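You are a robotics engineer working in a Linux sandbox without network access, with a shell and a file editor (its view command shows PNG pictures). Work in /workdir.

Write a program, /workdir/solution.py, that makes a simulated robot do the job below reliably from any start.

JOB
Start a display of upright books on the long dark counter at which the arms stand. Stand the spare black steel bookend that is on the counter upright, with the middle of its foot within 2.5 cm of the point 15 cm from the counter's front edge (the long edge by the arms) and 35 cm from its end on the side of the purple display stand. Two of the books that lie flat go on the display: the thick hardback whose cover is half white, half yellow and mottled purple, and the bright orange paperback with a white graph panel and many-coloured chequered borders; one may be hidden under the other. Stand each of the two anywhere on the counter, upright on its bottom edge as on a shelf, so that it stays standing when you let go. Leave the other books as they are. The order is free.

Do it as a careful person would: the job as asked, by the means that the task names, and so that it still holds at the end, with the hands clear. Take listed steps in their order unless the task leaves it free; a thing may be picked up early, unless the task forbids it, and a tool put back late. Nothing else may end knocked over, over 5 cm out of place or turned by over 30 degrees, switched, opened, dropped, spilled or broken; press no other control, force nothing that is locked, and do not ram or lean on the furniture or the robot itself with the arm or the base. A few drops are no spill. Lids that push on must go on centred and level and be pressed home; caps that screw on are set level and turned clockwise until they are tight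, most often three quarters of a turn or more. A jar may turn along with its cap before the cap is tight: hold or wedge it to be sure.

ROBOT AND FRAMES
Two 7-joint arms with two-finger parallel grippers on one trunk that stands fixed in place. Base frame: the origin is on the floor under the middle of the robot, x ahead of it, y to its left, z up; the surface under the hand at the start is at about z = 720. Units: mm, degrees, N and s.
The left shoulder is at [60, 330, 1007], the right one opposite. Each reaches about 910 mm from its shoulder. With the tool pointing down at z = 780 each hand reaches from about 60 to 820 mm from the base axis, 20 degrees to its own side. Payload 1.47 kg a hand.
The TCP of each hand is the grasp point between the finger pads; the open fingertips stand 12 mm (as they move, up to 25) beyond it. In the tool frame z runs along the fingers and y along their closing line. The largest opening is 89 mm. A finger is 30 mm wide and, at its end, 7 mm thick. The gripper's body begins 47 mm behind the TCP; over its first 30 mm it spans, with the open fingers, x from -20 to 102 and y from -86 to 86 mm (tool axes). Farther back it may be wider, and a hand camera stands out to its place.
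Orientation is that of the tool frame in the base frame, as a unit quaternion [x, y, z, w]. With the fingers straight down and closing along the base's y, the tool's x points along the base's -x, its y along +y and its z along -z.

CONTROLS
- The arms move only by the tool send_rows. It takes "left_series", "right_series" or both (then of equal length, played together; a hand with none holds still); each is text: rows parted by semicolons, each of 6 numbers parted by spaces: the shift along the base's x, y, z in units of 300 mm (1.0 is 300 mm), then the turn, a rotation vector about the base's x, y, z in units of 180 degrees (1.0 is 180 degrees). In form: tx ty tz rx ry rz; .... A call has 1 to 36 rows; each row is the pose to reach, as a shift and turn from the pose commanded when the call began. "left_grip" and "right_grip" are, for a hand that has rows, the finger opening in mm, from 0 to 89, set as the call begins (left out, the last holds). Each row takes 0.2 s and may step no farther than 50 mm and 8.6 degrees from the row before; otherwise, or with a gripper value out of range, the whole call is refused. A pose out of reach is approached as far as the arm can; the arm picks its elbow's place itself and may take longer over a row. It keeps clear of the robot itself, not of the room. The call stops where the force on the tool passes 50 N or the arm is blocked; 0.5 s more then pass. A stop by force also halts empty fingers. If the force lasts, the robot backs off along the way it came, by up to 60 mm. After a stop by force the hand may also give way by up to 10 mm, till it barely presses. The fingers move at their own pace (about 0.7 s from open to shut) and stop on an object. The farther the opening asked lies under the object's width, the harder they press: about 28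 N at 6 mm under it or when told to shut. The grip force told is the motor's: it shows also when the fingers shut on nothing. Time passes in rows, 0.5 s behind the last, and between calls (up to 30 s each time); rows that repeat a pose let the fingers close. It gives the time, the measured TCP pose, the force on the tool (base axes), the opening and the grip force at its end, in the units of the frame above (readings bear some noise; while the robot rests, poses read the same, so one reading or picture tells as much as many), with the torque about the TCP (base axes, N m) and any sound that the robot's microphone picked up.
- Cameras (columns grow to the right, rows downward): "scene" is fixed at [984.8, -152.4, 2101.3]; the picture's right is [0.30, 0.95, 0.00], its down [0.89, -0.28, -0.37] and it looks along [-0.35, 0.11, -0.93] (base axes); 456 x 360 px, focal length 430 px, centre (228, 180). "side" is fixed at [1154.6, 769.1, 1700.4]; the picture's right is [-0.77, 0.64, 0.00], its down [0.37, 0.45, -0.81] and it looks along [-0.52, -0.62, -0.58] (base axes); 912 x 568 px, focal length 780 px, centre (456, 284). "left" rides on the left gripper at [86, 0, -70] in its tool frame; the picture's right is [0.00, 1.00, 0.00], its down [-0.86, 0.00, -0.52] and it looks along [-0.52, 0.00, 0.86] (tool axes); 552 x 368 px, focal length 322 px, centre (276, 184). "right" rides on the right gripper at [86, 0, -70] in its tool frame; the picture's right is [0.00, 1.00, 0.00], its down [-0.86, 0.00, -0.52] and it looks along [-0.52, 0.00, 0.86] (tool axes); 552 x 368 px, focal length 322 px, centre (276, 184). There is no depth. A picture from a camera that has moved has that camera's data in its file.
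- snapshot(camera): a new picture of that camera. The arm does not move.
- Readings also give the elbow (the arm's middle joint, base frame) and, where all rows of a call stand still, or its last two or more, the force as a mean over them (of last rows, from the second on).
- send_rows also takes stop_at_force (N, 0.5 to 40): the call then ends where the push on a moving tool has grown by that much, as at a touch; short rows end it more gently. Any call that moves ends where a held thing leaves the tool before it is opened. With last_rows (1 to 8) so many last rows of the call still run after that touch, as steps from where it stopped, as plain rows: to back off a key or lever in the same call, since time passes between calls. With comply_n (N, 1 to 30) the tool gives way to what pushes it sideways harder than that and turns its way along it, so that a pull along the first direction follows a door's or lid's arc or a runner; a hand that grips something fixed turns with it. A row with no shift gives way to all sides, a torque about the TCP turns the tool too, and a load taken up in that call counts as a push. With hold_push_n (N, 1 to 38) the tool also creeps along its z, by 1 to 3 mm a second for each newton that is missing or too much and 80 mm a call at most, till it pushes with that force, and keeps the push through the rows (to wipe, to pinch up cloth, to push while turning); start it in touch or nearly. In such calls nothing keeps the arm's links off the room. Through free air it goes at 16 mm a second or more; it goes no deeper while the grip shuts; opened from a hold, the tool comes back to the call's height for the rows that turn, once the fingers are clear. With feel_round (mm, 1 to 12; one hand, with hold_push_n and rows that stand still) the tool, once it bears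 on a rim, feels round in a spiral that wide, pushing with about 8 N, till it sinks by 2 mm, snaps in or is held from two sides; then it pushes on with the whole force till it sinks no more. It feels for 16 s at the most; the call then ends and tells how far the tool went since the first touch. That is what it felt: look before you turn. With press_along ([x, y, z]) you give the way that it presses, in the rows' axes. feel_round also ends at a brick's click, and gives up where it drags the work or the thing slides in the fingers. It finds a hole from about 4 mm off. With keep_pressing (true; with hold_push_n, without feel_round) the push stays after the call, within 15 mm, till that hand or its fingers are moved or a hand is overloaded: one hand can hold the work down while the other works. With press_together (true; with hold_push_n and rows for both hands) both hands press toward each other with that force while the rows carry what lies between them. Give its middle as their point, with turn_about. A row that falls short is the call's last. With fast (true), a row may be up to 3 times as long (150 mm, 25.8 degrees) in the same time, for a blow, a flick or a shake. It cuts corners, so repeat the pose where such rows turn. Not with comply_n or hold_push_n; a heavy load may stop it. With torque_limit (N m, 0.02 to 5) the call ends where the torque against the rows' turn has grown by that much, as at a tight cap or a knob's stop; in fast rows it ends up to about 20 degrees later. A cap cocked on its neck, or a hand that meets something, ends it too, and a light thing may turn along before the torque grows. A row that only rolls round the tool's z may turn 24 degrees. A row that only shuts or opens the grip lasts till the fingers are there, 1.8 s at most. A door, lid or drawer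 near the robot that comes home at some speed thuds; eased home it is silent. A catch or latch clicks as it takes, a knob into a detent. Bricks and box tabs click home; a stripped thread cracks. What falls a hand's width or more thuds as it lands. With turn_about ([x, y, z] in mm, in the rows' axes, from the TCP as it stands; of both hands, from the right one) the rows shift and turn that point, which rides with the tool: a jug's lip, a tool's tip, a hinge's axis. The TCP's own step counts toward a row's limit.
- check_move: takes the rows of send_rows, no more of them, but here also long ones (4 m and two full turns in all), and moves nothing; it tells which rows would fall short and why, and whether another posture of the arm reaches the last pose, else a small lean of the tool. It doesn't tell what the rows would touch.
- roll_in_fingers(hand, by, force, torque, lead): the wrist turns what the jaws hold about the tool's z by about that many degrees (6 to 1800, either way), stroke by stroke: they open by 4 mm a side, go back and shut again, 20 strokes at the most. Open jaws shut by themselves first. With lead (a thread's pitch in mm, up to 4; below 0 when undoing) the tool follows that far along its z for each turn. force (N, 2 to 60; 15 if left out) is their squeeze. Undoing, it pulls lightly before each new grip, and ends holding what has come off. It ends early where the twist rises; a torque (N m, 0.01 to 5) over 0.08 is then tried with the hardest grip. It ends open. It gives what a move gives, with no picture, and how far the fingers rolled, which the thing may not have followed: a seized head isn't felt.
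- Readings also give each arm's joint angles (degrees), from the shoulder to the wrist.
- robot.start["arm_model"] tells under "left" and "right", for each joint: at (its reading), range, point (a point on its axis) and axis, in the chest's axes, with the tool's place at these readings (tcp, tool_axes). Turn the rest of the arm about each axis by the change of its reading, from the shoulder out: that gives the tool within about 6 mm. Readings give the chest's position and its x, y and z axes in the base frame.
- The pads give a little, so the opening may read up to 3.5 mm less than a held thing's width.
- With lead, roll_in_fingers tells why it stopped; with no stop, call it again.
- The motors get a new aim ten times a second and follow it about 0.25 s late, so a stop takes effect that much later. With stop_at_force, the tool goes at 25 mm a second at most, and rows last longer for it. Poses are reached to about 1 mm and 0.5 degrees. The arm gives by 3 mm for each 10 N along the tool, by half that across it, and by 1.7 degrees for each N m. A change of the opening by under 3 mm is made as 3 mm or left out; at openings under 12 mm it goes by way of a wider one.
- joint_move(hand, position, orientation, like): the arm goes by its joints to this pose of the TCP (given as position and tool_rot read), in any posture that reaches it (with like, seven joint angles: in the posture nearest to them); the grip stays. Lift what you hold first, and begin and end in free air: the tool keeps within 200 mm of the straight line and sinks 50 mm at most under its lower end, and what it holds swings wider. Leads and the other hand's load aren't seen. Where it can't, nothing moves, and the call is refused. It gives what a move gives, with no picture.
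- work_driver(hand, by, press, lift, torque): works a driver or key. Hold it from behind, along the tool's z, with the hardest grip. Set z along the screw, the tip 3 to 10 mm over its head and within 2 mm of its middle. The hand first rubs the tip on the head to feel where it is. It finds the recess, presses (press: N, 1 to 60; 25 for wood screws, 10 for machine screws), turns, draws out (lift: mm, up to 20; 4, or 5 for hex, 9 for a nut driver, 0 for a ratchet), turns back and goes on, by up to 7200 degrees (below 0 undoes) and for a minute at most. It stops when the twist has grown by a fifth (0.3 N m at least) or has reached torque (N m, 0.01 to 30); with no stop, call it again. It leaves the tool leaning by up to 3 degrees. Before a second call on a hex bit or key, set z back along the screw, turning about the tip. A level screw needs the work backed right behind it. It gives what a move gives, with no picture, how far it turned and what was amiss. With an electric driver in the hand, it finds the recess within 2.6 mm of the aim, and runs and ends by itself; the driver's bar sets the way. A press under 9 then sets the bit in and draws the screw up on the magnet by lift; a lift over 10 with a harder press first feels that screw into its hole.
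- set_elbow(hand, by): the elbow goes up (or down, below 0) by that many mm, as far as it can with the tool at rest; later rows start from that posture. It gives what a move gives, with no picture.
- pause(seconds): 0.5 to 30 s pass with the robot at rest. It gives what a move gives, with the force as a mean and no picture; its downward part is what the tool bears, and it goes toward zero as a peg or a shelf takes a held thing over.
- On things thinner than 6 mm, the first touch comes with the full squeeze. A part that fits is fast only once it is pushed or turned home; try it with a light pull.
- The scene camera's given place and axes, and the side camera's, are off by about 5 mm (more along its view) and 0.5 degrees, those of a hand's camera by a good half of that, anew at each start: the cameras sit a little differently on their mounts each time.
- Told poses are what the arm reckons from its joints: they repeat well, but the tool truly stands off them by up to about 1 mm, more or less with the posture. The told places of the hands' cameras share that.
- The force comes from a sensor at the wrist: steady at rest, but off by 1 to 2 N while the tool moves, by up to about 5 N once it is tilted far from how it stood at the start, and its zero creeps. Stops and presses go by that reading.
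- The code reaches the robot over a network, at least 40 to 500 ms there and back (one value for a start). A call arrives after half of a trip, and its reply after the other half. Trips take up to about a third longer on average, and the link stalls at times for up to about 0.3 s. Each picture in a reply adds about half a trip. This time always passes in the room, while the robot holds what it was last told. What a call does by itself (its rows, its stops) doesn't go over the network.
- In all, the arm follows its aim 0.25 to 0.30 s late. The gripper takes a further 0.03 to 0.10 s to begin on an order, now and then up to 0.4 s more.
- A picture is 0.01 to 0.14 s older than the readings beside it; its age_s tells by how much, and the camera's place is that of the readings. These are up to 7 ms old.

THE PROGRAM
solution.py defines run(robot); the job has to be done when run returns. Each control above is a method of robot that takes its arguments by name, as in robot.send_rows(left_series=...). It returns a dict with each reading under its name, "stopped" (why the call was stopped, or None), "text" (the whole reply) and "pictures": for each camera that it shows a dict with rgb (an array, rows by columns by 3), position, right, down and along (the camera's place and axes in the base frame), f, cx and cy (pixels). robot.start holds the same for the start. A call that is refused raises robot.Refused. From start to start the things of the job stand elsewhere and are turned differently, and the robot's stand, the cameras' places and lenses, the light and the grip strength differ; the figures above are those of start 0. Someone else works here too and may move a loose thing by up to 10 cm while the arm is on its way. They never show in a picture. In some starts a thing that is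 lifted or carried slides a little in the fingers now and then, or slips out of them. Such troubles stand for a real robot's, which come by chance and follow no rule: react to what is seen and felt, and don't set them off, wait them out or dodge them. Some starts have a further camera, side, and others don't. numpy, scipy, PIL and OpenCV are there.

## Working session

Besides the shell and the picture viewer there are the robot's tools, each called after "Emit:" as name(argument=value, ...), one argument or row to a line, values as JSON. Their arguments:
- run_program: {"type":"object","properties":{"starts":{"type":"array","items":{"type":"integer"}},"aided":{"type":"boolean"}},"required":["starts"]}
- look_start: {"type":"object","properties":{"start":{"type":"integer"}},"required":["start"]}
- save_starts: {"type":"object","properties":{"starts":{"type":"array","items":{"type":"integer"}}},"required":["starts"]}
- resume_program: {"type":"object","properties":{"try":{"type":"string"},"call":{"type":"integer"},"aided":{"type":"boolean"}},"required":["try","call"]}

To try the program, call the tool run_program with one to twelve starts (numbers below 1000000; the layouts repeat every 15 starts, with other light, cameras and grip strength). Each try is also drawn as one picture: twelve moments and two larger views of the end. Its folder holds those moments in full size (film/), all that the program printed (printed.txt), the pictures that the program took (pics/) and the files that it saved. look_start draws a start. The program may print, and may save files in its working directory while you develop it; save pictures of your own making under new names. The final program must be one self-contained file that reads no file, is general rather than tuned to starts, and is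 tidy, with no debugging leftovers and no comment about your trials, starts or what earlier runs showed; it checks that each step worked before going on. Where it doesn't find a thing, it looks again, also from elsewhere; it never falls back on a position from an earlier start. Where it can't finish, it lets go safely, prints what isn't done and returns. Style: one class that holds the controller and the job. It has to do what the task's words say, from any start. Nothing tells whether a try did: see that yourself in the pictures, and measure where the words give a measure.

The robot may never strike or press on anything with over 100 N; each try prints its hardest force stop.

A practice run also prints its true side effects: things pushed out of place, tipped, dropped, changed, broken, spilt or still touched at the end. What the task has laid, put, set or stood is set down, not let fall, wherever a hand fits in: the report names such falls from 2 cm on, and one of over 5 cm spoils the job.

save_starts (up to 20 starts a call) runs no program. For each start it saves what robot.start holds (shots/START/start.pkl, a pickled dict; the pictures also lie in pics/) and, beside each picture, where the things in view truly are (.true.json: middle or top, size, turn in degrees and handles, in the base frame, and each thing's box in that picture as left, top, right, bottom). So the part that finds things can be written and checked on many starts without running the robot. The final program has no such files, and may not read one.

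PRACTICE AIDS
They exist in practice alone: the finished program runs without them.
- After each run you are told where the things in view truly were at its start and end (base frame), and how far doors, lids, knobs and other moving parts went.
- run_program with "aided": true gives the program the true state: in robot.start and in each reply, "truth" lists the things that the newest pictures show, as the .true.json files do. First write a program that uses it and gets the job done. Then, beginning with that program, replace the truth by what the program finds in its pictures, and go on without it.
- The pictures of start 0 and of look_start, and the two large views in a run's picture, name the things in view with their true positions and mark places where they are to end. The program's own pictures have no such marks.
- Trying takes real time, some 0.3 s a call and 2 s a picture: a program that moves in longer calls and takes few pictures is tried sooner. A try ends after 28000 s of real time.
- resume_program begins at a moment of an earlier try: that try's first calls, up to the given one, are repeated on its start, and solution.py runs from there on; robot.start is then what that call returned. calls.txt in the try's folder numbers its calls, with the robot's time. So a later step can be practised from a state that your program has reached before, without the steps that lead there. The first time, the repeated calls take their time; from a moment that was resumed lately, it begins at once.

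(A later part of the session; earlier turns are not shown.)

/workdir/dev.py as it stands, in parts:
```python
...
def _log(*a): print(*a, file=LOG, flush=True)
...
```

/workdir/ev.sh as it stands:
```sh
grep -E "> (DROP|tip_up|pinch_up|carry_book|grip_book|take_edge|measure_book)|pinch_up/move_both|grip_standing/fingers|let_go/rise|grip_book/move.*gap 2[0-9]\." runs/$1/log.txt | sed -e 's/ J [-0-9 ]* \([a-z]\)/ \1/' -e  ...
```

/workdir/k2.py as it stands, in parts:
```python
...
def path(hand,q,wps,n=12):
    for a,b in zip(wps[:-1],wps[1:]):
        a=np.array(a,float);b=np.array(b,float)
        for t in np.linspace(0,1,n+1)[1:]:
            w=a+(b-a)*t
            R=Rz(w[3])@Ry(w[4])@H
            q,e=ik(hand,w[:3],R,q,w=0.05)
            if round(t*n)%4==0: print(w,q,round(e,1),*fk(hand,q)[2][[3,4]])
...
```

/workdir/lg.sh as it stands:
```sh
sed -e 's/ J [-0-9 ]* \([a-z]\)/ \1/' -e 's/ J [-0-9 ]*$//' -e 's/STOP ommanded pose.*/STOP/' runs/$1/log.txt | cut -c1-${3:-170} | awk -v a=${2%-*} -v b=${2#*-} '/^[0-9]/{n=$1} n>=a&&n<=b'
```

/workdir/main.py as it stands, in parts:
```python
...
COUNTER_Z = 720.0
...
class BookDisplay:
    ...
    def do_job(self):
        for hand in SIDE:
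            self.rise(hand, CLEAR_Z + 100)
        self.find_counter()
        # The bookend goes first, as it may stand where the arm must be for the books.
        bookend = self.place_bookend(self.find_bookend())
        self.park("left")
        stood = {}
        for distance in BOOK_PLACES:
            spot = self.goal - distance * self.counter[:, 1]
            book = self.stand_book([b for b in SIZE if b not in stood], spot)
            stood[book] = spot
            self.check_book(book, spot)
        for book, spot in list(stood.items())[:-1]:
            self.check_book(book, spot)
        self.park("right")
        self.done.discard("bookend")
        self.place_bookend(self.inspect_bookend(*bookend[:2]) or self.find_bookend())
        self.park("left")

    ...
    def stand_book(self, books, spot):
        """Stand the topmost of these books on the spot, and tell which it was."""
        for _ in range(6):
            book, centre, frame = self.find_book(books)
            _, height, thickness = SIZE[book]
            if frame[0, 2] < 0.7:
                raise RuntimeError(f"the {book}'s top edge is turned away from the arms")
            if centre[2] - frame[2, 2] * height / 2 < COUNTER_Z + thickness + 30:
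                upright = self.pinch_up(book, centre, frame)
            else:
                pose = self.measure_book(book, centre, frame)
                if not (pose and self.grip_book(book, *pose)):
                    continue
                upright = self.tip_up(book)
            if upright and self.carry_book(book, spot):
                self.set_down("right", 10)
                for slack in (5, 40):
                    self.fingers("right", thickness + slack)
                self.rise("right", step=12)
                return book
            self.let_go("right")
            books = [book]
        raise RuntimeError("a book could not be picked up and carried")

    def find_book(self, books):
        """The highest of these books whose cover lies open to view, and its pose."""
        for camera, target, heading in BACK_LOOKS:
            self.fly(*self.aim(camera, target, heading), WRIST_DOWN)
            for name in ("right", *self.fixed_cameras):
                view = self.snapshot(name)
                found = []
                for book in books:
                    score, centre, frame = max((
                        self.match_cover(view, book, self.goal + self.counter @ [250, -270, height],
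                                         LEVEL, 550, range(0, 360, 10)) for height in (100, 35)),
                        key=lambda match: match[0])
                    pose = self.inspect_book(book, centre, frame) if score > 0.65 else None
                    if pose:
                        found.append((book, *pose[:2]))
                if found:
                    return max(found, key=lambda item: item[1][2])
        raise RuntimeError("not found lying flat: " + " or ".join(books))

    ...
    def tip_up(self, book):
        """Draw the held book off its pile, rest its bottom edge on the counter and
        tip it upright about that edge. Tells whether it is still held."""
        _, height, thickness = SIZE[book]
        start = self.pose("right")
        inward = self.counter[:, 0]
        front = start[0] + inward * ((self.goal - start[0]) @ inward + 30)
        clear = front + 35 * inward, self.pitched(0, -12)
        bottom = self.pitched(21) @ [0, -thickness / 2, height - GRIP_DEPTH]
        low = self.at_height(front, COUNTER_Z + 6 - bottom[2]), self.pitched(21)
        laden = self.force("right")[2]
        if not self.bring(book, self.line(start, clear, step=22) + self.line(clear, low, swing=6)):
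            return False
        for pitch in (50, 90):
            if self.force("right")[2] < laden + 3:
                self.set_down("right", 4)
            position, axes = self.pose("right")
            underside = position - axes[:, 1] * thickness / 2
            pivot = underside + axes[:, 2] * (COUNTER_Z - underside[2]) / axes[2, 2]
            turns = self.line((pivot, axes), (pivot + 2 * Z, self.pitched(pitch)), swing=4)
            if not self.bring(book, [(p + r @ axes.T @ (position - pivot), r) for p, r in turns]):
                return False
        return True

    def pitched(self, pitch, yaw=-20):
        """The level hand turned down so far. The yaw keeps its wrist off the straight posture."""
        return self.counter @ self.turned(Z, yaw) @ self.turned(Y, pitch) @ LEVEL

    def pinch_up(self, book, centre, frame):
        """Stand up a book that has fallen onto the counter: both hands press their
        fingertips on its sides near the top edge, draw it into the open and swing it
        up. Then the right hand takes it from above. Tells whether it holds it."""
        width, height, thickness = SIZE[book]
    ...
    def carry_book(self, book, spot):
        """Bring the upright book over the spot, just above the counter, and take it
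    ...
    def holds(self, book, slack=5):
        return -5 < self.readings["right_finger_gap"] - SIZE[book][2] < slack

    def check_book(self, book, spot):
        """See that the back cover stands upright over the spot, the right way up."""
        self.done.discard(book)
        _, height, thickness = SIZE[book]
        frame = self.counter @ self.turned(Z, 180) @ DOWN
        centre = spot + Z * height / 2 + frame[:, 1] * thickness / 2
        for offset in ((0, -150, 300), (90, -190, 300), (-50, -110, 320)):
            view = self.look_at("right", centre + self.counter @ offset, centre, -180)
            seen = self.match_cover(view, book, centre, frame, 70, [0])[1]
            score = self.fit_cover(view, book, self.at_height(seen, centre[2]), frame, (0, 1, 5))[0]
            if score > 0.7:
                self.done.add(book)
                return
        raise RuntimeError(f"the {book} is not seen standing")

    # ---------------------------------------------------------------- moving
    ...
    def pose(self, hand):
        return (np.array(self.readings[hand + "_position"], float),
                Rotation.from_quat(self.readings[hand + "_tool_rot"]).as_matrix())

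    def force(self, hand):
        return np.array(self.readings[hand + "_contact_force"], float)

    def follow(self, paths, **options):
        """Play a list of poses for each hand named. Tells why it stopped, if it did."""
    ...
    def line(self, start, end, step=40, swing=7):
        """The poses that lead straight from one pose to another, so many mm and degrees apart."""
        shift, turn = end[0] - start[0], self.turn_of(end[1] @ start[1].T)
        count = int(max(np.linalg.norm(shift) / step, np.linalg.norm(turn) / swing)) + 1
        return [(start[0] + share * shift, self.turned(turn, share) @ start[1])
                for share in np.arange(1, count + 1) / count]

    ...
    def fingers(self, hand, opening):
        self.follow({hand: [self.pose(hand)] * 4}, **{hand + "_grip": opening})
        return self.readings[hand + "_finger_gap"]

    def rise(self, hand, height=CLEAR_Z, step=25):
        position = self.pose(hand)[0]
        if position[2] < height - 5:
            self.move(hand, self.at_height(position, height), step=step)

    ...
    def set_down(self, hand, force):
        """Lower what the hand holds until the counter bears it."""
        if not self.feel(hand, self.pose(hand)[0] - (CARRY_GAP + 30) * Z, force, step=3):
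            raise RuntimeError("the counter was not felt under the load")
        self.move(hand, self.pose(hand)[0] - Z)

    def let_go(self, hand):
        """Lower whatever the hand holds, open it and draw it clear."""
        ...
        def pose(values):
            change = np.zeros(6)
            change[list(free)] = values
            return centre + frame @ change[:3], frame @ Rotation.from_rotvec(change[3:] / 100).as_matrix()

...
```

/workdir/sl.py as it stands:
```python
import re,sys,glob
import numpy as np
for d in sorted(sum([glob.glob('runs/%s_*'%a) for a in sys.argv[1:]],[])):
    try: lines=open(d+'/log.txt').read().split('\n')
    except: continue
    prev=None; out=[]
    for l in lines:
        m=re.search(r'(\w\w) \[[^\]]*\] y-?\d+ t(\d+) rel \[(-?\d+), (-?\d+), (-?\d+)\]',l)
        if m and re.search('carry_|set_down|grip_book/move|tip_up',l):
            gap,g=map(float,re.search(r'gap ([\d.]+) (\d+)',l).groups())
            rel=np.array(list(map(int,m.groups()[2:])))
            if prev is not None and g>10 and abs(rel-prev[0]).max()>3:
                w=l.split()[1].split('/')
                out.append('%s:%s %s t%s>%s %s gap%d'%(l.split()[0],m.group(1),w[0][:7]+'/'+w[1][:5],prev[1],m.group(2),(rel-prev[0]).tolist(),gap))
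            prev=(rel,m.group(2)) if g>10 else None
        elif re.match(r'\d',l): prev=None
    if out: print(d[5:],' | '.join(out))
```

```bash
cd /workdir && sh lg.sh 017_start117 60-140 200
```

```text
60 stand_book/measure_book/move r 110.0 774 -124 924 F -0.2 -0.2 0.3 T 0.01 0.01 0 gap 0.0 15 wr [779, -125, 821] y90 t0 rel [63, 0, 82] 
61 measure_book/feel/move r 114.3 774 -124 878 F -0.1 -0.2 1 T 0.04 0.02 0.02 gap 0.0 15 hi [820, -120, 790] y90 t0 rel [24, 15, 95] STOP
62 stand_book/measure_book/move r 116.0 774 -123 988 F -0.2 -0.1 -0.3 T 0.02 -0.05 0 gap 0.0 15 wr [779, -125, 821] y90 t0 rel [103, -1, 131] 
63 travel/rise/move r 117.2 774 -123 1021 F 0.1 0 -0.1 T 0 0.01 -0.02 gap 0.0 15 wr [779, -125, 821] y90 t0 rel [125, -1, 155] 
64 inspect_book/travel/move r 119.4 680 -132 1077 F -0.1 -0.5 -0.1 T 0.09 -0.03 -0.01 gap 89.0 0 wr [779, -125, 821] y90 t0 rel [-95, -6, 257] 
65 snap right
   > match_cover hardback [0.89, [774.3, -123.6, 855.3], [1.0, -0.01, 0.0]] 
   > fit_cover hardback [0.92, [774.6, -123.7, 856.3], [1.0, -0.01, 0.0]] 
   > measure_book hardback [[778.8, -123.8, 849.5], [1.0, -0.01, 0.0]] 
66 grip_book/fly/fingers r 121.5 681 -132 1076 F 0 -0.1 0.1 T 0.02 -0.02 -0.01 gap 89.0 0 wr [779, -125, 821] y90 t0 rel [-95, -5, 256] 
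67 stand_book/grip_book/fly r 126.7 602 -122 1080 F 0.3 -0.1 -0.1 T 0.01 0 0.01 gap 89.0 0 wr [779, -125, 821] y90 t0 rel [-3, -258, 177] 
68 snap scene
   > match_cover hardback [0.94, [770.9, -115.7, 849.5], [1.0, -0.01, 0.0]] 
   > fit_cover hardback [0.95, [772.6, -116.5, 849.5], [1.0, -0.0, 0.0]] 
   > watch_book hardback [772.6, -116.5, 849.5] 
69 stand_book/grip_book/move r 129.3 604 -124 880 F 0.1 -0.5 0.1 T 0 0.03 0.05 gap 57.9 0 wr [779, -125, 821] y90 t0 rel [2, -59, 175] 
70 grip_book/feel/move r 131.9 602 -122 836 F -0.1 -0.4 0.2 T 0.01 0.02 0.03 gap 57.9 0 wr [779, -125, 821] y90 t0 rel [-1, -16, 176] 
71 reach_in/feel/move r 139.3 691 -123 835 F -1.4 -0.3 1.2 T 0.02 0.08 0.02 gap 57.6 0 wr [779, -125, 821] y90 t0 rel [-1, -14, 88] STOP
72 grip_book/reach_in/move r 140.3 687 -123 836 F 0.1 -0.4 0.2 T 0 0.02 0.03 gap 57.9 0 wr [779, -125, 821] y90 t0 rel [-1, -14, 92] 
73 snap scene
   > match_cover hardback [0.76, [774.9, -115.7, 849.5], [1.0, -0.01, 0.0]] 
   > fit_cover hardback [0.78, [779.8, -116.6, 849.5], [1.0, -0.0, 0.0]] 
   > watch_book hardback [779.8, -116.6, 849.5] 
74 grip_book/take_edge/move r 142.8 686 -123 831 F -2.9 -1.2 2.1 T -0.09 0.25 -0.02 gap 38.1 21 wr [779, -125, 821] y90 t0 rel [-1, -10, 93] 
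75 grip_book/take_edge/fingers r 144.4 687 -123 831 F -1.9 -0.9 3 T -0.09 0.24 -0.06 gap 38.1 21 wr [779, -125, 821] y90 t0 rel [-1, -10, 92] 
76 grip_book/take_edge/move r 146.5 658 -123 831 F 2.8 -0.6 0.3 T -0.08 0.16 0.03 gap 38.1 20 wr [750, -125, 821] y90 t0 rel [-1, -10, 93] 
77 grip_book/take_edge/fingers r 148.3 657 -123 831 F 0.3 -0.4 0.2 T 0.01 0.03 0.03 gap 47.7 0 wr [750, -125, 821] y90 t0 rel [-1, -10, 93] 
78 reach_in/feel/move r 150.9 682 -123 831 F -0.2 -0.3 0.1 T 0.01 0.01 0.02 gap 47.7 0 wr [750, -125, 821] y90 t0 rel [-1, -10, 68] 
79 grip_book/take_edge/move r 152.4 682 -123 831 F -0.6 -0.5 2.5 T 0 0.02 0.01 gap 38.1 21 wr [750, -125, 821] y90 t0 rel [-1, -10, 68] 
80 grip_book/take_edge/fingers r 154.0 682 -123 831 F -0.3 -0.6 2.6 T -0.01 0.03 0.03 gap 38.1 21 wr [750, -125, 821] y90 t0 rel [-1, -10, 68] 
   > take_edge hardback True 
81 stand_book/grip_book/move r 156.9 682 -123 846 F 0.2 -0.1 -8.8 T 0.02 0.62 0 gap 38.1 21 wr [750, -124, 835] y90 t1 rel [0, -11, 69] 
   > grip_book hardback True 
82 stand_book/tip_up/bring r 158.5 617 -124 847 F -0.2 -0.2 -9 T 0.08 0.59 -0.01 gap 38.1 21 wr [685, -130, 836] y86 t0 rel [-1, -11, 69] 
   > DROP hardback 3 12
83 stand_book/tip_up/bring r 161.3 444 -122 805 F 0.2 -0.8 -4.1 T -0.05 0.01 0.03 gap 89.0 0 wr [547, -122, 749] y90 t11 rel [35, -18, 110] 
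84 tip_up/bring/fingers r 164.3 444 -122 805 F 0.1 -0.9 0.2 T -0.21 -0.04 -0.03 gap 39.7 22 wr [564, -127, 758] y91 t16 rel [37, -3, 124] 
85 tip_up/bring/bring r 166.8 501 -142 881 F -3.4 1.1 -0.1 T -0.33 -0.22 0.05 gap 38.4 21 wr [600, -139, 798] y87 t34 rel [37, 16, 123] 
86 tip_up/bring/bring r 169.8 625 -184 931 F -11.2 2.6 17.7 T -0.25 -0.36 0.36 gap 46.1 21 wr [679, -166, 828] y81 t56 rel [34, 43, 104] 
   > tip_up hardback True 
87 set_down/feel/move r 171.2 625 -183 931 F -4.2 -0.1 1 T -0.14 -0.15 0.14 gap 46.1 21 wr [679, -165, 828] y81 t55 rel [34, 44, 103] STOP
88 carry_book/set_down/move r 172.2 625 -183 930 F -3.2 0.5 1 T -0.14 -0.16 0.1 gap 46.1 20 wr [679, -165, 828] y81 t55 rel [34, 44, 103] 
89 stand_book/carry_book/fingers r 173.9 625 -183 930 F -3 0.6 1.1 T -0.12 -0.18 0.08 gap 46.1 21 wr [679, -165, 828] y81 t55 rel [33, 44, 103] 
90 stand_book/carry_book/move r 176.2 625 -179 903 F -12.7 1.6 15.2 T -0.23 -0.75 0.16 gap 52.5 20 wr [689, -166, 814] y83 t45 rel [31, 53, 92] 
91 stand_book/carry_book/fingers r 177.8 626 -179 903 F -11.9 2 14.5 T -0.27 -0.78 0.14 gap 52.5 21 wr [689, -166, 814] y83 t45 rel [32, 52, 92] 
92 stand_book/carry_book/move r 180.1 625 -183 904 F -0.8 1.7 2.4 T -0.26 -0.81 0.2 gap 52.5 20 wr [689, -168, 815] y83 t45 rel [34, 53, 91] 
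93 carry_book/bring/bring r 181.7 590 -123 905 F 1 -1 1.9 T -0.95 -0.73 -0.01 gap 52.5 21 wr [653, -128, 815] y68 t46 rel [32, 53, 91] 
94 set_down/feel/move r 183.3 588 -120 903 F -0.2 1.4 -1 T -0.39 -0.35 0.17 gap 51.8 20 wr [652, -126, 813] y69 t45 rel [31, 53, 91] STOP
95 carry_book/set_down/move r 184.3 589 -120 903 F -1.6 2.7 1.3 T -0.3 -0.24 0.16 gap 51.8 20 wr [652, -126, 813] y68 t45 rel [30, 52, 92] 
96 stand_book/carry_book/fingers r 186.0 589 -120 903 F -1.6 2.6 1.2 T -0.29 -0.25 0.15 gap 51.8 20 wr [652, -126, 813] y68 t45 rel [30, 52, 92] 
97 stand_book/carry_book/move r 187.2 591 -119 900 F -3.2 3.1 7.8 T -0.9 -0.7 0.02 gap 51.8 20 wr [655, -128, 811] y68 t43 rel [29, 52, 92] 
98 stand_book/carry_book/fingers r 188.8 590 -119 900 F -3.3 3.1 7.9 T -0.92 -0.69 0.03 gap 51.8 20 wr [655, -128, 811] y68 t43 rel [29, 52, 92] 
99 stand_book/carry_book/move r 190.3 589 -121 904 F 1.6 -0.5 -2.5 T -0.52 -0.41 0.08 gap 51.2 19 wr [653, -128, 813] y68 t45 rel [31, 53, 93] 
100 carry_book/bring/bring r 191.9 554 -59 909 F 0.2 -0.7 2 T -1 -0.49 0.03 gap 51.2 19 wr [612, -79, 816] y53 t47 rel [29, 53, 94] 
101 set_down/feel/move r 193.5 552 -56 906 F 0.3 1.5 -1.3 T -0.34 -0.24 0.16 gap 51.2 19 wr [611, -77, 814] y54 t46 rel [30, 52, 94] STOP
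102 carry_book/set_down/move r 194.5 553 -56 907 F -0.7 2.8 0.9 T -0.32 -0.14 0.17 gap 50.9 18 wr [612, -77, 814] y54 t46 rel [29, 52, 95] 
103 stand_book/carry_book/fingers r 196.1 553 -56 906 F -0.8 2.9 1.1 T -0.33 -0.15 0.16 gap 50.9 18 wr [612, -77, 814] y54 t46 rel [29, 52, 94] 
104 stand_book/carry_book/move r 197.4 552 -51 903 F -4.8 6.4 12 T -0.97 -0.4 0.02 gap 51.2 19 wr [611, -75, 812] y53 t45 rel [27, 52, 94] 
105 stand_book/carry_book/fingers r 199.0 552 -52 903 F -4.1 6.4 11.5 T -0.95 -0.33 0.02 gap 51.2 18 wr [611, -75, 812] y53 t45 rel [27, 52, 94] 
106 stand_book/carry_book/move r 200.4 553 -56 906 F 0.3 2.8 -0.4 T -0.25 -0.21 0.24 gap 51.2 18 wr [612, -78, 814] y53 t46 rel [28, 53, 94] 
107 carry_book/bring/bring r 202.1 517 1 906 F 1.1 -1.8 1.8 T -1.24 -0.4 0.06 gap 50.9 18 wr [568, -34, 814] y39 t46 rel [29, 52, 94] 
108 set_down/feel/move r 203.6 517 4 904 F 0.8 2 -1.5 T -0.4 -0.11 0.18 gap 50.9 18 wr [568, -33, 813] y39 t45 rel [28, 52, 94] STOP
109 carry_book/set_down/move r 204.7 517 4 904 F 0.5 2.6 -0.4 T -0.28 -0.04 0.19 gap 50.9 18 wr [568, -33, 813] y39 t45 rel [28, 52, 94] 
110 stand_book/carry_book/fingers r 206.3 517 4 904 F 0.5 2.6 -0.4 T -0.28 -0.05 0.18 gap 50.9 18 wr [568, -33, 813] y39 t45 rel [28, 52, 94] 
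111 stand_book/carry_book/move r 207.6 516 7 902 F -2.2 6 10 T -1.06 -0.09 0.01 gap 50.9 17 wr [568, -31, 811] y39 t44 rel [28, 52, 94] 
112 stand_book/carry_book/fingers r 209.2 516 7 902 F -2.1 5.9 10 T -1.04 -0.12 0.02 gap 50.9 18 wr [568, -32, 811] y39 t44 rel [27, 53, 94] 
113 stand_book/carry_book/move r 210.6 517 3 905 F 1.2 1.8 -1.4 T -0.34 -0.1 0.22 gap 50.9 18 wr [568, -34, 813] y39 t45 rel [28, 52, 94] 
114 carry_book/bring/bring r 212.5 481 64 908 F 1.5 -1.8 2.6 T -1.42 -0.16 0.2 gap 50.6 17 wr [522, 18, 815] y25 t46 rel [29, 52, 94] 
115 set_down/feel/move r 214.2 480 68 905 F 1.5 1.3 -0.8 T -0.38 0.04 0.15 gap 50.9 17 wr [521, 20, 813] y25 t45 rel [28, 52, 95] STOP
116 carry_book/set_down/move r 215.2 480 68 905 F 0.6 2.8 1.1 T -0.38 0.06 0.15 gap 50.6 17 wr [521, 20, 813] y25 t46 rel [28, 52, 95] 
117 stand_book/carry_book/fingers r 216.9 480 68 905 F 0.8 2.8 1.1 T -0.4 0.07 0.15 gap 50.6 17 wr [521, 20, 813] y25 t46 rel [28, 52, 95] 
118 stand_book/carry_book/move r 218.1 480 72 902 F -0.8 6.3 11.2 T -1.15 0.08 0.04 gap 50.9 17 wr [521, 22, 811] y25 t44 rel [28, 52, 94] 
119 stand_book/carry_book/fingers r 219.7 480 71 902 F -0.6 6.3 11 T -1.15 0.06 0.05 gap 50.9 18 wr [521, 22, 811] y25 t44 rel [28, 52, 94] 
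120 stand_book/carry_book/move r 221.1 481 67 905 F 1.3 2.1 -0.8 T -0.29 0 0.22 gap 50.9 18 wr [522, 19, 813] y25 t45 rel [28, 52, 94] 
121 carry_book/bring/bring r 222.8 443 126 907 F 1.5 -1.7 1.4 T -1.15 0.1 0.19 gap 50.9 18 wr [472, 71, 815] y11 t46 rel [29, 53, 94] 
   > carry_book hardback True 
122 set_down/feel/move r 224.6 444 129 903 F 1.5 -0.2 -2 T -0.39 0.12 0.16 gap 51.2 19 wr [471, 72, 812] y11 t45 rel [27, 53, 93] STOP
123 stand_book/set_down/move r 225.7 443 129 903 F 1.3 0.4 -1 T -0.46 0.09 0.18 gap 51.2 18 wr [471, 72, 812] y11 t45 rel [28, 53, 93] 
124 x/stand_book/fingers r 227.3 443 129 903 F 1.5 0.8 -0.6 T -0.46 0.09 0.19 gap 51.2 19 wr [471, 72, 812] y11 t45 rel [28, 53, 93] 
125 x/stand_book/fingers r 229.9 444 130 904 F -0.1 0.4 -0.2 T -0.05 -0.03 -0.01 gap 77.4 0 wr [468, 86, 729] y20 t0 rel [24, 37, 176] 
126 stand_book/rise/move r 232.8 444 130 1020 F 0 0.2 0.3 T -0.01 0 0 gap 77.4 0 sp [445, 278, 817] y-90 t0 rel [1, -156, 197] 
127 look_at/travel/move r 235.0 406 5 1034 F 0.2 0.6 -0.4 T -0.05 -0.02 -0.06 gap 89.0 0 wr [468, 86, 729] y20 t0 rel [-106, 64, 296] 
128 snap right
   > match_cover hardback [0.6, [452.0, 109.0, 750.0], [0.0, 0.0, -1.0]] 
   > fit_cover hardback [0.47, [464.7, 81.6, 826.0], [0.0, 0.0, -1.0]] 
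129 look_at/travel/move r 237.1 473 -26 1052 F -0.1 0.4 -0.4 T -0.02 -0.05 -0.03 gap 89.0 0 wr [468, 86, 729] y20 t0 rel [-92, 67, 322] 
130 snap right
   > match_cover hardback [0.66, [460.0, 109.0, 750.0], [0.0, 0.0, -1.0]] 
   > fit_cover hardback [0.52, [514.8, 26.5, 826.0], [0.0, 0.0, -1.0]] 
131 look_at/travel/move r 239.4 373 32 1041 F -0.3 -0.1 0.2 T 0 -0.02 -0.03 gap 89.0 0 wr [468, 86, 729] y20 t0 rel [-127, 51, 301] 
132 snap right
   > match_cover hardback [0.35, [452.0, 109.0, 786.0], [0.0, 0.0, -1.0]] 
   > fit_cover hardback [0.35, [459.3, 94.6, 826.0], [0.0, 0.0, -1.0]] 
```

```bash
cd /workdir && ls runs/017_start114 | grep -v snap; for r in 016_start114 016_start117 016_start118 016_start120 016_start121 017_start114 017_start115 017_start118 017_start121; do echo == $r; cat runs/$r/printed.txt | tail -3; sh ev.sh $r 110 | grep -E "DROP|pinch_up [a-z]|tip_up|carry_book"; done; python sl.py 012 | head -50
```

```text
calls.txt
film
film.png
log.txt
pics
printed.txt
solution.py
== 016_start114
The display stands.
   > DROP hardback 7 12
   > tip_up hardback True 
   > carry_book hardback True 
   > DROP paperback 8 14
   > tip_up paperback True 
   > carry_book paperback True 
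== 016_start117
Stopped: a book could not be picked up and carried
Not done: paperback
   > DROP hardback 4 12
   > tip_up hardback False 
   > pinch_up hardback True 
   > carry_book hardback True 
   > DROP paperback 9 15
   > tip_up paperback False 
   > pinch_up paperback False 
   > pinch_up paperback False 
   > pinch_up paperback False 
   > pinch_up paperback False 
   > pinch_up paperback False 
== 016_start118
The display stands.
   > DROP hardback 6 13
   > tip_up hardback True 
   > carry_book hardback True 
   > DROP paperback 14 14
   > tip_up paperback True 
   > carry_book paperback True 
== 016_start120
Stopped: a book could not be picked up and carried
Not done: paperback
   > DROP hardback 4 12
   > tip_up hardback True 
   > carry_book hardback True 
== 016_start121
The display stands.
   > DROP hardback 4 12
   > tip_up hardback False 
   > pinch_up hardback True 
   > carry_book hardback True 
   > DROP paperback 14 16
   > tip_up paperback True 
   > carry_book paperback True 
== 017_start114
The display stands.
   > DROP hardback 4 12
   > tip_up hardback True 
   > carry_book hardback True 
   > DROP paperback 7 14
   > tip_up paperback True 
   > carry_book paperback True 
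== 017_start115
The display stands.
   > DROP hardback 8 12
   > tip_up hardback True 
   > carry_book hardback True 
   > DROP paperback 7 14
   > tip_up paperback True 
   > carry_book paperback True 
== 017_start118
The display stands.
   > DROP hardback 6 13
   > tip_up hardback True 
   > carry_book hardback True 
   > DROP paperback 7 14
   > tip_up paperback True 
   > carry_book paperback True 
== 017_start121
The display stands.
   > DROP hardback 4 12
   > tip_up hardback False 
   > pinch_up hardback False 
   > pinch_up hardback True 
   > carry_book hardback True 
   > DROP paperback 7 14
   > tip_up paperback True 
   > carry_book paperback True 
012_start113 72:wr tip_up/bring t21>91 [0, 1, 6] gap38 | 78:wr stand_b/carry t91>91 [0, 0, 6] gap38 | 79:wr carry_b/bring t91>89 [3, 1, 11] gap38 | 87:wr carry_b/bring t90>90 [1, 0, 16] gap38 | 134:hi tip_up/bring t1>21 [6, 1, 36] gap29 | 137:hi tip_up/bring t20>90 [-7, 0, -1] gap28
012_start114 82:wr tip_up/bring t0>5 [2, -4, 1] gap40 | 83:wr tip_up/bring t5>20 [10, 4, 44] gap38 | 86:wr tip_up/bring t18>90 [-10, 0, -1] gap38
012_start115 28:sp carry_b/trave t0>0 [-1, 0, -4] gap2 | 78:wr carry_b/bring t91>89 [-4, 1, 18] gap38 | 85:wr carry_b/bring t90>89 [3, 0, 16] gap38
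012_start118 67:wr tip_up/bring t0>1 [4, 0, 5] gap38 | 71:wr tip_up/bring t21>90 [-3, 1, 9] gap38
012_start119 28:sp carry_b/trave t0>4 [-2, 0, 4] gap2 | 87:wr tip_up/bring t2>1 [7, 0, 5] gap38 | 152:hi carry_b/bring t91>90 [-1, 1, 10] gap28
012_start122 66:wr tip_up/bring t2>0 [1, 0, 4] gap38 | 123:hi tip_up/bring t21>91 [0, 1, 6] gap28
012_start123 28:sp place_b/carry t0>0 [-21, 0, 12] gap2 | 83:wr tip_up/bring t2>3 [-3, -4, 0] gap40 | 87:wr tip_up/bring t20>91 [0, 1, 5] gap37 | 151:hi carry_b/bring t91>89 [19, 0, 13] gap28
```

```bash
cd /workdir && sh ev.sh 016_start120 120 | head -30; echo; sh ev.sh 017_start121 130 | head -20
```

```text
   > measure_book hardback [[733.3, -175.1, 849.2], [1.0, -0.0, 0.0]] 
   > take_edge hardback True 
   > grip_book hardback True 
   > DROP hardback 4 12
   > tip_up hardback True 
   > carry_book hardback True 
   > measure_book paperback [[797.4, -172.0, 811.1], [1.0, -0.04, 0.0]] 
   > take_edge paperback False 
   > grip_book paperback False 
   > measure_book paperback [[798.3, -171.8, 811.0], [1.0, -0.04, 0.0]] 
   > take_edge paperback False 
   > grip_book paperback False 
   > measure_book paperback [[798.4, -171.8, 811.2], [1.0, -0.04, 0.0]] 
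   > take_edge paperback False 
   > grip_book paperback False 
   > measure_book paperback [[800.5, -171.4, 811.0], [1.0, -0.04, 0.0]] 
   > take_edge paperback False 
   > grip_book paperback False 
   > measure_book paperback [[801.7, -171.5, 811.2], [1.0, -0.05, 0.0]] 
   > take_edge paperback False 
   > grip_book paperback False 
   > measure_book paperback [[802.6, -171.4, 811.0], [1.0, -0.05, 0.0]] 
   > take_edge paperback False 
   > grip_book paperback False 

   > measure_book hardback [[730.4, -225.2, 848.7], [1.0, -0.0, 0.0]] 
   > take_edge hardback True 
   > grip_book hardback True 
   > DROP hardback 4 12
   > tip_up hardback False 
75 let_go/rise/move r 142.5 419 -233 1080 F 0 -0.3 -0.2 gap 24.8 0 wr [542, -248, 729] y88 t0  
86 pinch_up/move_both l 177.3 467 -121 784 F -0.8 0.8 1.5 gap 0.0 22 wr [510, -191, 729] y86 t0  STOP
   > pinch_up hardback False 
101 pinch_up/move_both l 221.6 438 -63 758 F -0.2 0.4 0.5 gap 0.0 23 wr [510, -191, 729] y86 t0  
102 pinch_up/move_both l 229.5 431 -92 882 F -1.5 20.7 0.8 gap 0.0 22 wr [481, -186, 802] y88 t45  
103 pinch_up/move_both l 236.8 569 -63 921 F -0.2 0.4 0.6 gap 0.0 23 wr [562, -187, 826] y89 t90  
109 pinch_up/grip_standing/fingers r 253.7 574 -185 895 F -0.5 -0.4 0.5 gap 37.9 28 wr [564, -187, 826] y90 t91  
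   > pinch_up hardback True 
   > carry_book hardback True 
   > measure_book paperback [[772.8, -218.5, 810.6], [1.0, -0.0, 0.0]] 
   > take_edge paperback True 
157 grip_book/move r 343.7 667 -218 811 F 0.1 0.3 -7.2 gap 28.8 28 hi [737, -220, 803] y90 t1  
   > grip_book paperback True 
   > DROP paperback 7 14
   > tip_up paperback True 
```

```bash
cd /workdir && grep -n "measure_book paperback" runs/016_start120/log.txt | head -1; sh lg.sh 016_start120 124-140 170; python - <<'E'
import pickle,glob
f=sorted(glob.glob('/workdir/runs/016_start120/snap_*.pkl'))
for g in (f[3],f[-1]):
    p,t,r=pickle.load(open(g,'rb'))
    print(g)
    for k,v in t.items(): print('  ',k,[round(x) for x in v['centre']],v.get('size'),v.get('yaw'))
E
```

```text
156:   > measure_book paperback [[797.4, -172.0, 811.1], [1.0, -0.04, 0.0]] 
124 stand_book/grip_book/move r 241.0 575 -164 801 F 1 1.6 1.1 T 0.01 0.16 -0.24 gap 49.0 0 hi [792, -174, 790] y88 t0 rel [-3, -11, 217] 
125 grip_book/rise/move r 244.1 575 -164 1080 F 1.1 1.2 1.1 T 0.01 0.16 -0.18 gap 49.0 0 hi [792, -174, 790] y88 t0 rel [-5, -290, 218] 
   > grip_book paperback False 
126 find_book/fly/fingers r 246.2 575 -164 1080 F 1.1 1.3 1 T 0 0.14 -0.2 gap 88.7 0 hi [792, -174, 790] y88 t0 rel [-6, -290, 217] 
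127 stand_book/find_book/fly r 251.3 506 -166 1150 F -0.1 -0.2 0.2 T 0.03 -0.01 0 gap 88.7 0 wr [398, 86, 826] y0 t90 rel [137, 209, 343] 
128 snap right
   > match_cover paperback [0.83, [792.0, -173.0, 820.0], [1.0, 0.0, 0.0]] 
   > match_cover paperback [0.68, [860.0, -165.0, 755.0], [1.0, 0.0, 0.0]] 
129 inspect_book/travel/move r 255.5 698 -181 1040 F -0.1 0 0.4 T 0 0 0 gap 88.7 0 hi [792, -174, 790] y88 t0 rel [-91, -4, 252] 
130 snap right
   > match_cover paperback [0.74, [794.0, -175.0, 820.0], [1.0, 0.0, 0.0]] 
   > fit_cover paperback [0.9, [798.1, -171.8, 810.9], [1.0, -0.04, 0.0]] 
131 measure_book/travel/move r 258.1 798 -172 950 F 0.1 0.5 -0.2 T -0.06 0.01 -0.05 gap 0.0 22 hi [792, -174, 790] y88 t0 rel [107, -4, 119] 
132 stand_book/measure_book/move r 259.6 798 -172 880 F 0.3 0.8 0.4 T -0.08 0.07 -0.08 gap 0.0 22 hi [792, -174, 790] y88 t0 rel [62, -4, 66] 
133 measure_book/feel/move r 263.7 798 -171 840 F 0.3 0.9 1 T -0.09 0.06 -0.09 gap 0.0 22 hi [792, -174, 790] y88 t0 rel [36, -4, 35] STOP
134 stand_book/measure_book/move r 265.4 798 -172 950 F 0.5 1 0.5 T -0.1 0.1 -0.11 gap 0.0 23 hi [792, -174, 790] y88 t0 rel [107, -5, 119] 
135 travel/rise/move r 266.9 798 -172 1020 F 0.2 0.8 0.3 T -0.08 0.06 -0.08 gap 0.0 23 hi [792, -174, 790] y88 t0 rel [152, -5, 173] 
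136 inspect_book/travel/move r 268.9 705 -180 1032 F -0.2 -0.3 -0.5 T 0.02 -0.02 -0.01 gap 88.7 0 hi [792, -174, 790] y88 t0 rel [-83, -4, 243] 
137 snap right
   > match_cover paperback [0.85, [800.0, -173.9, 810.9], [1.0, -0.04, 0.0]] 
   > fit_cover paperback [0.9, [798.4, -171.8, 810.8], [1.0, -0.04, 0.0]] 
   > measure_book paperback [[798.3, -171.8, 811.0], [1.0, -0.04, 0.0]] 
138 fly/rise/move r 270.7 704 -180 1069 F -0.7 -0.2 0.1 T 0.03 -0.08 -0.01 gap 88.7 0 hi [792, -174, 790] y88 t0 rel [-84, -10, 280] 
139 grip_book/fly/fingers r 272.3 704 -180 1069 F -0.2 -0.4 0 T 0.06 -0.03 0 gap 88.7 0 hi [792, -174, 790] y88 t0 rel [-84, -9, 280] 
140 stand_book/grip_book/fly r 277.5 620 -164 1080 F 0.9 1.6 1.2 T 0.01 0.19 -0.24 gap 88.7 0 hi [792, -174, 790] y88 t0 rel [-4, -290, 173] 
/workdir/runs/016_start120/snap_011_scene_findbookend.pkl
   spare bookend [450, 169, 817] [140.0, 124.0, 195.0] -90.0Traceback (most recent call last):
  File "<stdin>", line 6, in <module>
KeyError: 'centre'
```

```bash
cd /workdir && sh lg.sh 016_start120 108-123 170; python - <<'E'
import pickle,glob
f=sorted(glob.glob('/workdir/runs/016_start120/snap_*.pkl'))
for g in (f[3],f[-1]):
    p,t,r=pickle.load(open(g,'rb'))
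    print(g)
    for k,v in t.items():
        if 'centre' in v: print('  ',k,[round(x) for x in v['centre']],v.get('size'),v.get('yaw'))
E
```

```text
108 measure_book/travel/move r 205.7 797 -172 949 F 0.2 0.7 0.2 T -0.07 0.05 -0.06 gap 0.0 22 hi [791, -174, 790] y88 t0 rel [106, -4, 119] 
109 stand_book/measure_book/move r 207.2 798 -172 880 F 0.4 0.8 0.3 T -0.08 0.07 -0.08 gap 0.0 23 hi [791, -174, 790] y88 t0 rel [63, -4, 65] 
110 measure_book/feel/move r 211.4 798 -172 840 F 0.4 0.8 0.8 T -0.09 0.06 -0.07 gap 0.0 23 hi [791, -174, 790] y88 t0 rel [37, -3, 35] STOP
111 stand_book/measure_book/move r 213.1 797 -172 950 F 0.5 0.5 0.6 T -0.06 0.11 -0.06 gap 0.0 23 hi [791, -174, 790] y88 t0 rel [107, -3, 119] 
112 travel/rise/move r 214.6 797 -172 1020 F 0.3 0.8 0.4 T -0.08 0.07 -0.08 gap 0.0 23 hi [791, -174, 790] y88 t0 rel [152, -3, 172] 
113 inspect_book/travel/move r 216.7 704 -180 1031 F -0.2 -0.2 0 T 0.03 -0.02 0 gap 88.7 0 hi [791, -174, 790] y88 t0 rel [-84, -6, 242] 
114 snap right
   > match_cover paperback [0.85, [795.4, -174.0, 810.7], [1.0, -0.04, 0.0]] 
   > fit_cover paperback [0.9, [797.4, -172.0, 811.0], [1.0, -0.04, 0.0]] 
   > measure_book paperback [[797.4, -172.0, 811.1], [1.0, -0.04, 0.0]] 
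115 fly/rise/move r 218.3 704 -180 1069 F 0.2 -0.4 -0.5 T 0.07 0.03 0.01 gap 88.7 0 hi [791, -174, 790] y88 t0 rel [-84, -10, 280] 
116 grip_book/fly/fingers r 219.9 704 -181 1069 F -0.2 -0.3 -0.2 T 0.04 -0.02 0 gap 88.7 0 hi [791, -174, 790] y88 t0 rel [-84, -10, 280] 
117 stand_book/grip_book/fly r 225.2 619 -165 1079 F 1.1 1.3 1.2 T 0.01 0.17 -0.2 gap 88.7 0 hi [791, -174, 790] y88 t0 rel [-1, -290, 172] 
118 snap scene
   > match_cover paperback [0.9, [787.3, -173.6, 811.1], [1.0, -0.04, 0.0]] 
   > fit_cover paperback [0.89, [788.2, -171.5, 811.1], [1.0, -0.04, 0.0]] 
   > watch_book paperback [788.2, -171.5, 811.1] 
119 stand_book/grip_book/move r 228.3 620 -166 848 F 1.1 1.4 1.2 T 0 0.17 -0.22 gap 49.0 0 hi [791, -174, 790] y88 t0 rel [-3, -58, 172] 
120 grip_book/feel/move r 231.8 620 -166 801 F 1.1 1.3 1.2 T 0 0.18 -0.19 gap 49.0 0 hi [791, -174, 790] y88 t0 rel [-3, -11, 171] 
121 reach_in/feel/move r 237.0 679 -168 800 F 0.8 1.3 1.2 T 0.01 0.18 -0.19 gap 49.0 0 hi [792, -174, 790] y88 t0 rel [-3, -10, 113] STOP
122 grip_book/reach_in/move r 238.0 675 -167 801 F 1 1.2 1.1 T 0.01 0.16 -0.18 gap 49.0 0 hi [792, -174, 790] y88 t0 rel [-4, -11, 117] 
123 snap scene
   > match_cover paperback [0.86, [787.3, -173.6, 811.1], [1.0, -0.04, 0.0]] 
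   > fit_cover paperback [0.89, [788.9, -171.4, 811.1], [1.0, -0.05, 0.0]] 
   > watch_book paperback [788.9, -171.4, 811.1] 
   > take_edge paperback False 
/workdir/runs/016_start120/snap_011_scene_findbookend.pkl
   spare bookend [450, 169, 817] [140.0, 124.0, 195.0] -90.0
   writing handbook hardback [729, -175, 821] [148.0, 212.0, 19.0] 90.0
   highland journeys paperback [770, -170, 790] [160.0, 216.0, 14.0] 90.0
   back half of the writing handbook hardback [729, -175, 840] None None
   back half of the highland journeys paperback [770, -170, 805] None None
   slip pad [548, 350, 724] [85.0, 125.0, 8.0] 2.0
   sponge [530, -520, 736] None None
   ink pad [534, 490, 727] [110.0, 72.0, 14.0] -90.0
   barcode scanner trigger [541, -625, 845] None None
   barcode scanner [575, -625, 816] [66.0, 115.0, 193.0] -90.0
/workdir/runs/016_start120/snap_238_scene_watchbook.pkl
   spare bookend [397, 227, 817] [140.0, 124.0, 195.0] -90.0
   writing handbook hardback [398, 86, 826] [148.0, 212.0, 19.0] 0.0
   highland journeys paperback [797, -173, 790] [160.0, 216.0, 14.0] 87.0
   back half of the writing handbook hardback [398, 67, 826] None None
   back half of the highland journeys paperback [797, -173, 805] None None
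   slip pad [548, 350, 724] [85.0, 125.0, 8.0] 2.0
   sponge [530, -520, 736] None None
   ink pad [534, 490, 727] [110.0, 72.0, 14.0] -90.0
   barcode scanner trigger [541, -625, 845] None None
   barcode scanner [575, -625, 816] [66.0, 115.0, 193.0] -90.0
   back half of the world letters paperback [818, 71, 761] None None
   ink pad lid [608, 490, 723] None None
   rubber stamp [680, 510, 759] [62.0, 32.0, 78.0] -80.0
   world letters paperback [818, 71, 754] [149.0, 210.0, 8.0] -48.0
   front half of the home almanac paperback [832, 108, 730] None None
   home almanac paperback [832, 108, 723] [148.0, 208.0, 7.0] -54.0
   front half of the old prose paperback [842, 92, 746] None None
   old prose paperback [842, 92, 738] [138.0, 200.0, 8.0] -43.0
   back half of the business basics paperback [825, -165, 777] None None
   business basics paperback [826, -165, 765] [168.0, 230.0, 12.0] -82.0
   back half of the hundred years paperback [802, -162, 753] None None
   hundred years paperback [802, -162, 740] [159.0, 225.0, 12.0] -121.0
   front half of the school diaries paperback [823, -118, 730] None None
   school diaries paperback [823, -118, 723] [138.0, 198.0, 7.0] -66.0
```

```bash
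cd /workdir && cat > mv.py <<'E'
import sys,glob,re
import numpy as np
for d in sorted(glob.glob('runs/%s*'%sys.argv[1])):
    try: L=open(d+'/log.txt').read().split('\n')
    except: continue
    last={}
    out=[]
    for l in L:
        m=re.search(r'gap ([\d.]+) (-?\d+) J .* (sp|wr|hi) \[(-?\d+), (-?\d+), (-?\d+)\] y(-?\d+) t(\d+) rel \[(-?\d+), (-?\d+), (-?\d+)\]',l)
        if not m: continue
        k=m[3]; p=np.array([int(m[i]) for i in (4,5,6)]); rel=np.array([int(m[i]) for i in (9,10,11)])
        w=l.split()[1]
        if k in last and np.linalg.norm(p-last[k][0])>12 and not re.search('carry|bring|take_edge|set_down|pinch|let_go',w) and not re.search('carry|bring|pinch|let_go|set_down',last[k][1]) and int(m[2])<5:
            out.append('%s %s %s %s->%s'%(l.split()[0],w,k,last[k][0].tolist(),p.tolist()))
        last[k]=(p,w)
    if out: print(d[5:],' | '.join(out))
E
python mv.py 01; python mv.py 005
```

```text
010_start102 24 place_bookend/grip_plate/move sp [374, 334, 817]->[390, 241, 817]
010_start104 23 place_bookend/grip_plate/move sp [381, -235, 817]->[433, -210, 818] | 24 grip_plate/feel/move sp [433, -210, 818]->[452, -201, 817]
010_start108 24 place_bookend/grip_plate/move sp [380, -102, 817]->[437, -110, 817]
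010_start111 39 place_bookend/grip_plate/move sp [422, 269, 817]->[384, 303, 817]
011_start112 24 place_bookend/grip_plate/move sp [401, 147, 817]->[449, 169, 817] | 25 grip_plate/feel/move sp [449, 169, 817]->[484, 185, 817]
012_start114 24 place_bookend/grip_plate/move sp [290, -18, 817]->[325, -61, 817] | 25 grip_plate/feel/move sp [325, -61, 817]->[348, -88, 817]
012_start119 23 place_bookend/grip_plate/move sp [381, -235, 817]->[395, -183, 817]
016_start117 121 inspect_book/travel/move hi [820, -120, 790]->[833, -121, 790]
016_start120 106 inspect_book/travel/move hi [770, -170, 790]->[791, -174, 790]
016_start121 122 inspect_book/travel/move hi [770, -220, 790]->[808, -225, 790]
017_start114 24 place_bookend/grip_plate/move sp [290, -18, 817]->[298, -69, 817] | 25 grip_plate/feel/move sp [298, -69, 817]->[301, -85, 817]
017_start117 125 x/stand_book/fingers wr [471, 72, 812]->[468, 86, 729]
```

```bash
cd /workdir && python - <<'E'
s=open('main.py').read()
old=s[s.index("        laden = self.force(\"right\")[2]\n"):s.index("    def pitched(self")]
new='''        laden = self.force("right")[2]
        if not self.bring(book, self.line(start, clear, step=22) + self.line(clear, low, swing=6)):
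            return False
        way = []
        for pitch in (45, 65, 90):
            if self.force("right")[2] < laden + 3:
                self.set_down("right", 4)
            position, axes = self.pose("right")
            underside = position - axes[:, 1] * thickness / 2
            pivot = underside + axes[:, 2] * (COUNTER_Z - underside[2]) / axes[2, 2]
            turns = self.line((pivot, axes), (pivot + 2 * Z, self.pitched(pitch)), swing=4)
            arc = [(p + r @ axes.T @ (position - pivot), r) for p, r in turns]
            way += [(position, axes)] + arc
            if not self.bring(book, arc):
                return False
            if not self.holds(book):
                # Held by its very edge, it wedges the fingers instead of rising: lay it back.
                self.follow({"right": way[::-1]})
                return False
        return True

'''
s=s.replace(old,new)
old=s[s.index("            if upright and self.carry_book(book, spot):"):s.index("    def find_book(self")]
new='''            if upright and self.carry_book(book, spot):
                self.set_down("right", 10)
                for slack in (5, 40):
                    self.fingers("right", thickness + slack)
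                self.rise("right", step=12)
                if self.check_book(book, spot):
                    return book
            self.let_go("right")
            books = [book]
        raise RuntimeError("a book could not be stood up")

'''
s=s.replace(old,new)
s=s.replace('''            stood[book] = spot
            self.check_book(book, spot)
        for book, spot in list(stood.items())[:-1]:
            self.check_book(book, spot)
''','''            stood[book] = spot
        for book, spot in list(stood.items())[:-1]:
            if not self.check_book(book, spot):
                self.stand_book([book], spot)
''')
s=s.replace('''        """See that the back cover stands upright over the spot, the right way up."""''','''        """Whether the back cover is seen upright over the spot, the right way up."""''')
s=s.replace('''                self.done.add(book)
                return
        raise RuntimeError(f"the {book} is not seen standing")
''','''                self.done.add(book)
                return True
        return False
''')
open('main.py','w').write(s)
E
cat > e5.py <<'E'

import random
class Drop(Dev):
    """test only: lets each book go once during the level move"""
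    dropped = set()
    def bring(s, book, path):
        if book not in s.dropped and book == 'paperback':
            s.dropped.add(book)
            rnd = random.Random(int(s.readings['time_s'] * 10)); k = len(path) - rnd.randint(4, 9)
            s.follow({"right": path[:k]}); _log('   > DROP', book, k, len(path))
            s.follow({"right": path[k:] + [(path[-1][0] - 30 * X, path[-1][1]), (path[-1][0] - 60 * X, path[-1][1])]}, right_grip=89); s.fingers("right", 0)
            return s.holds(book, 25)
        return super().bring(book, path)
def run(robot):
    Drop(robot).run()
E
cat main.py dev.py e5.py > solution.py
```

```text
(no output)
```

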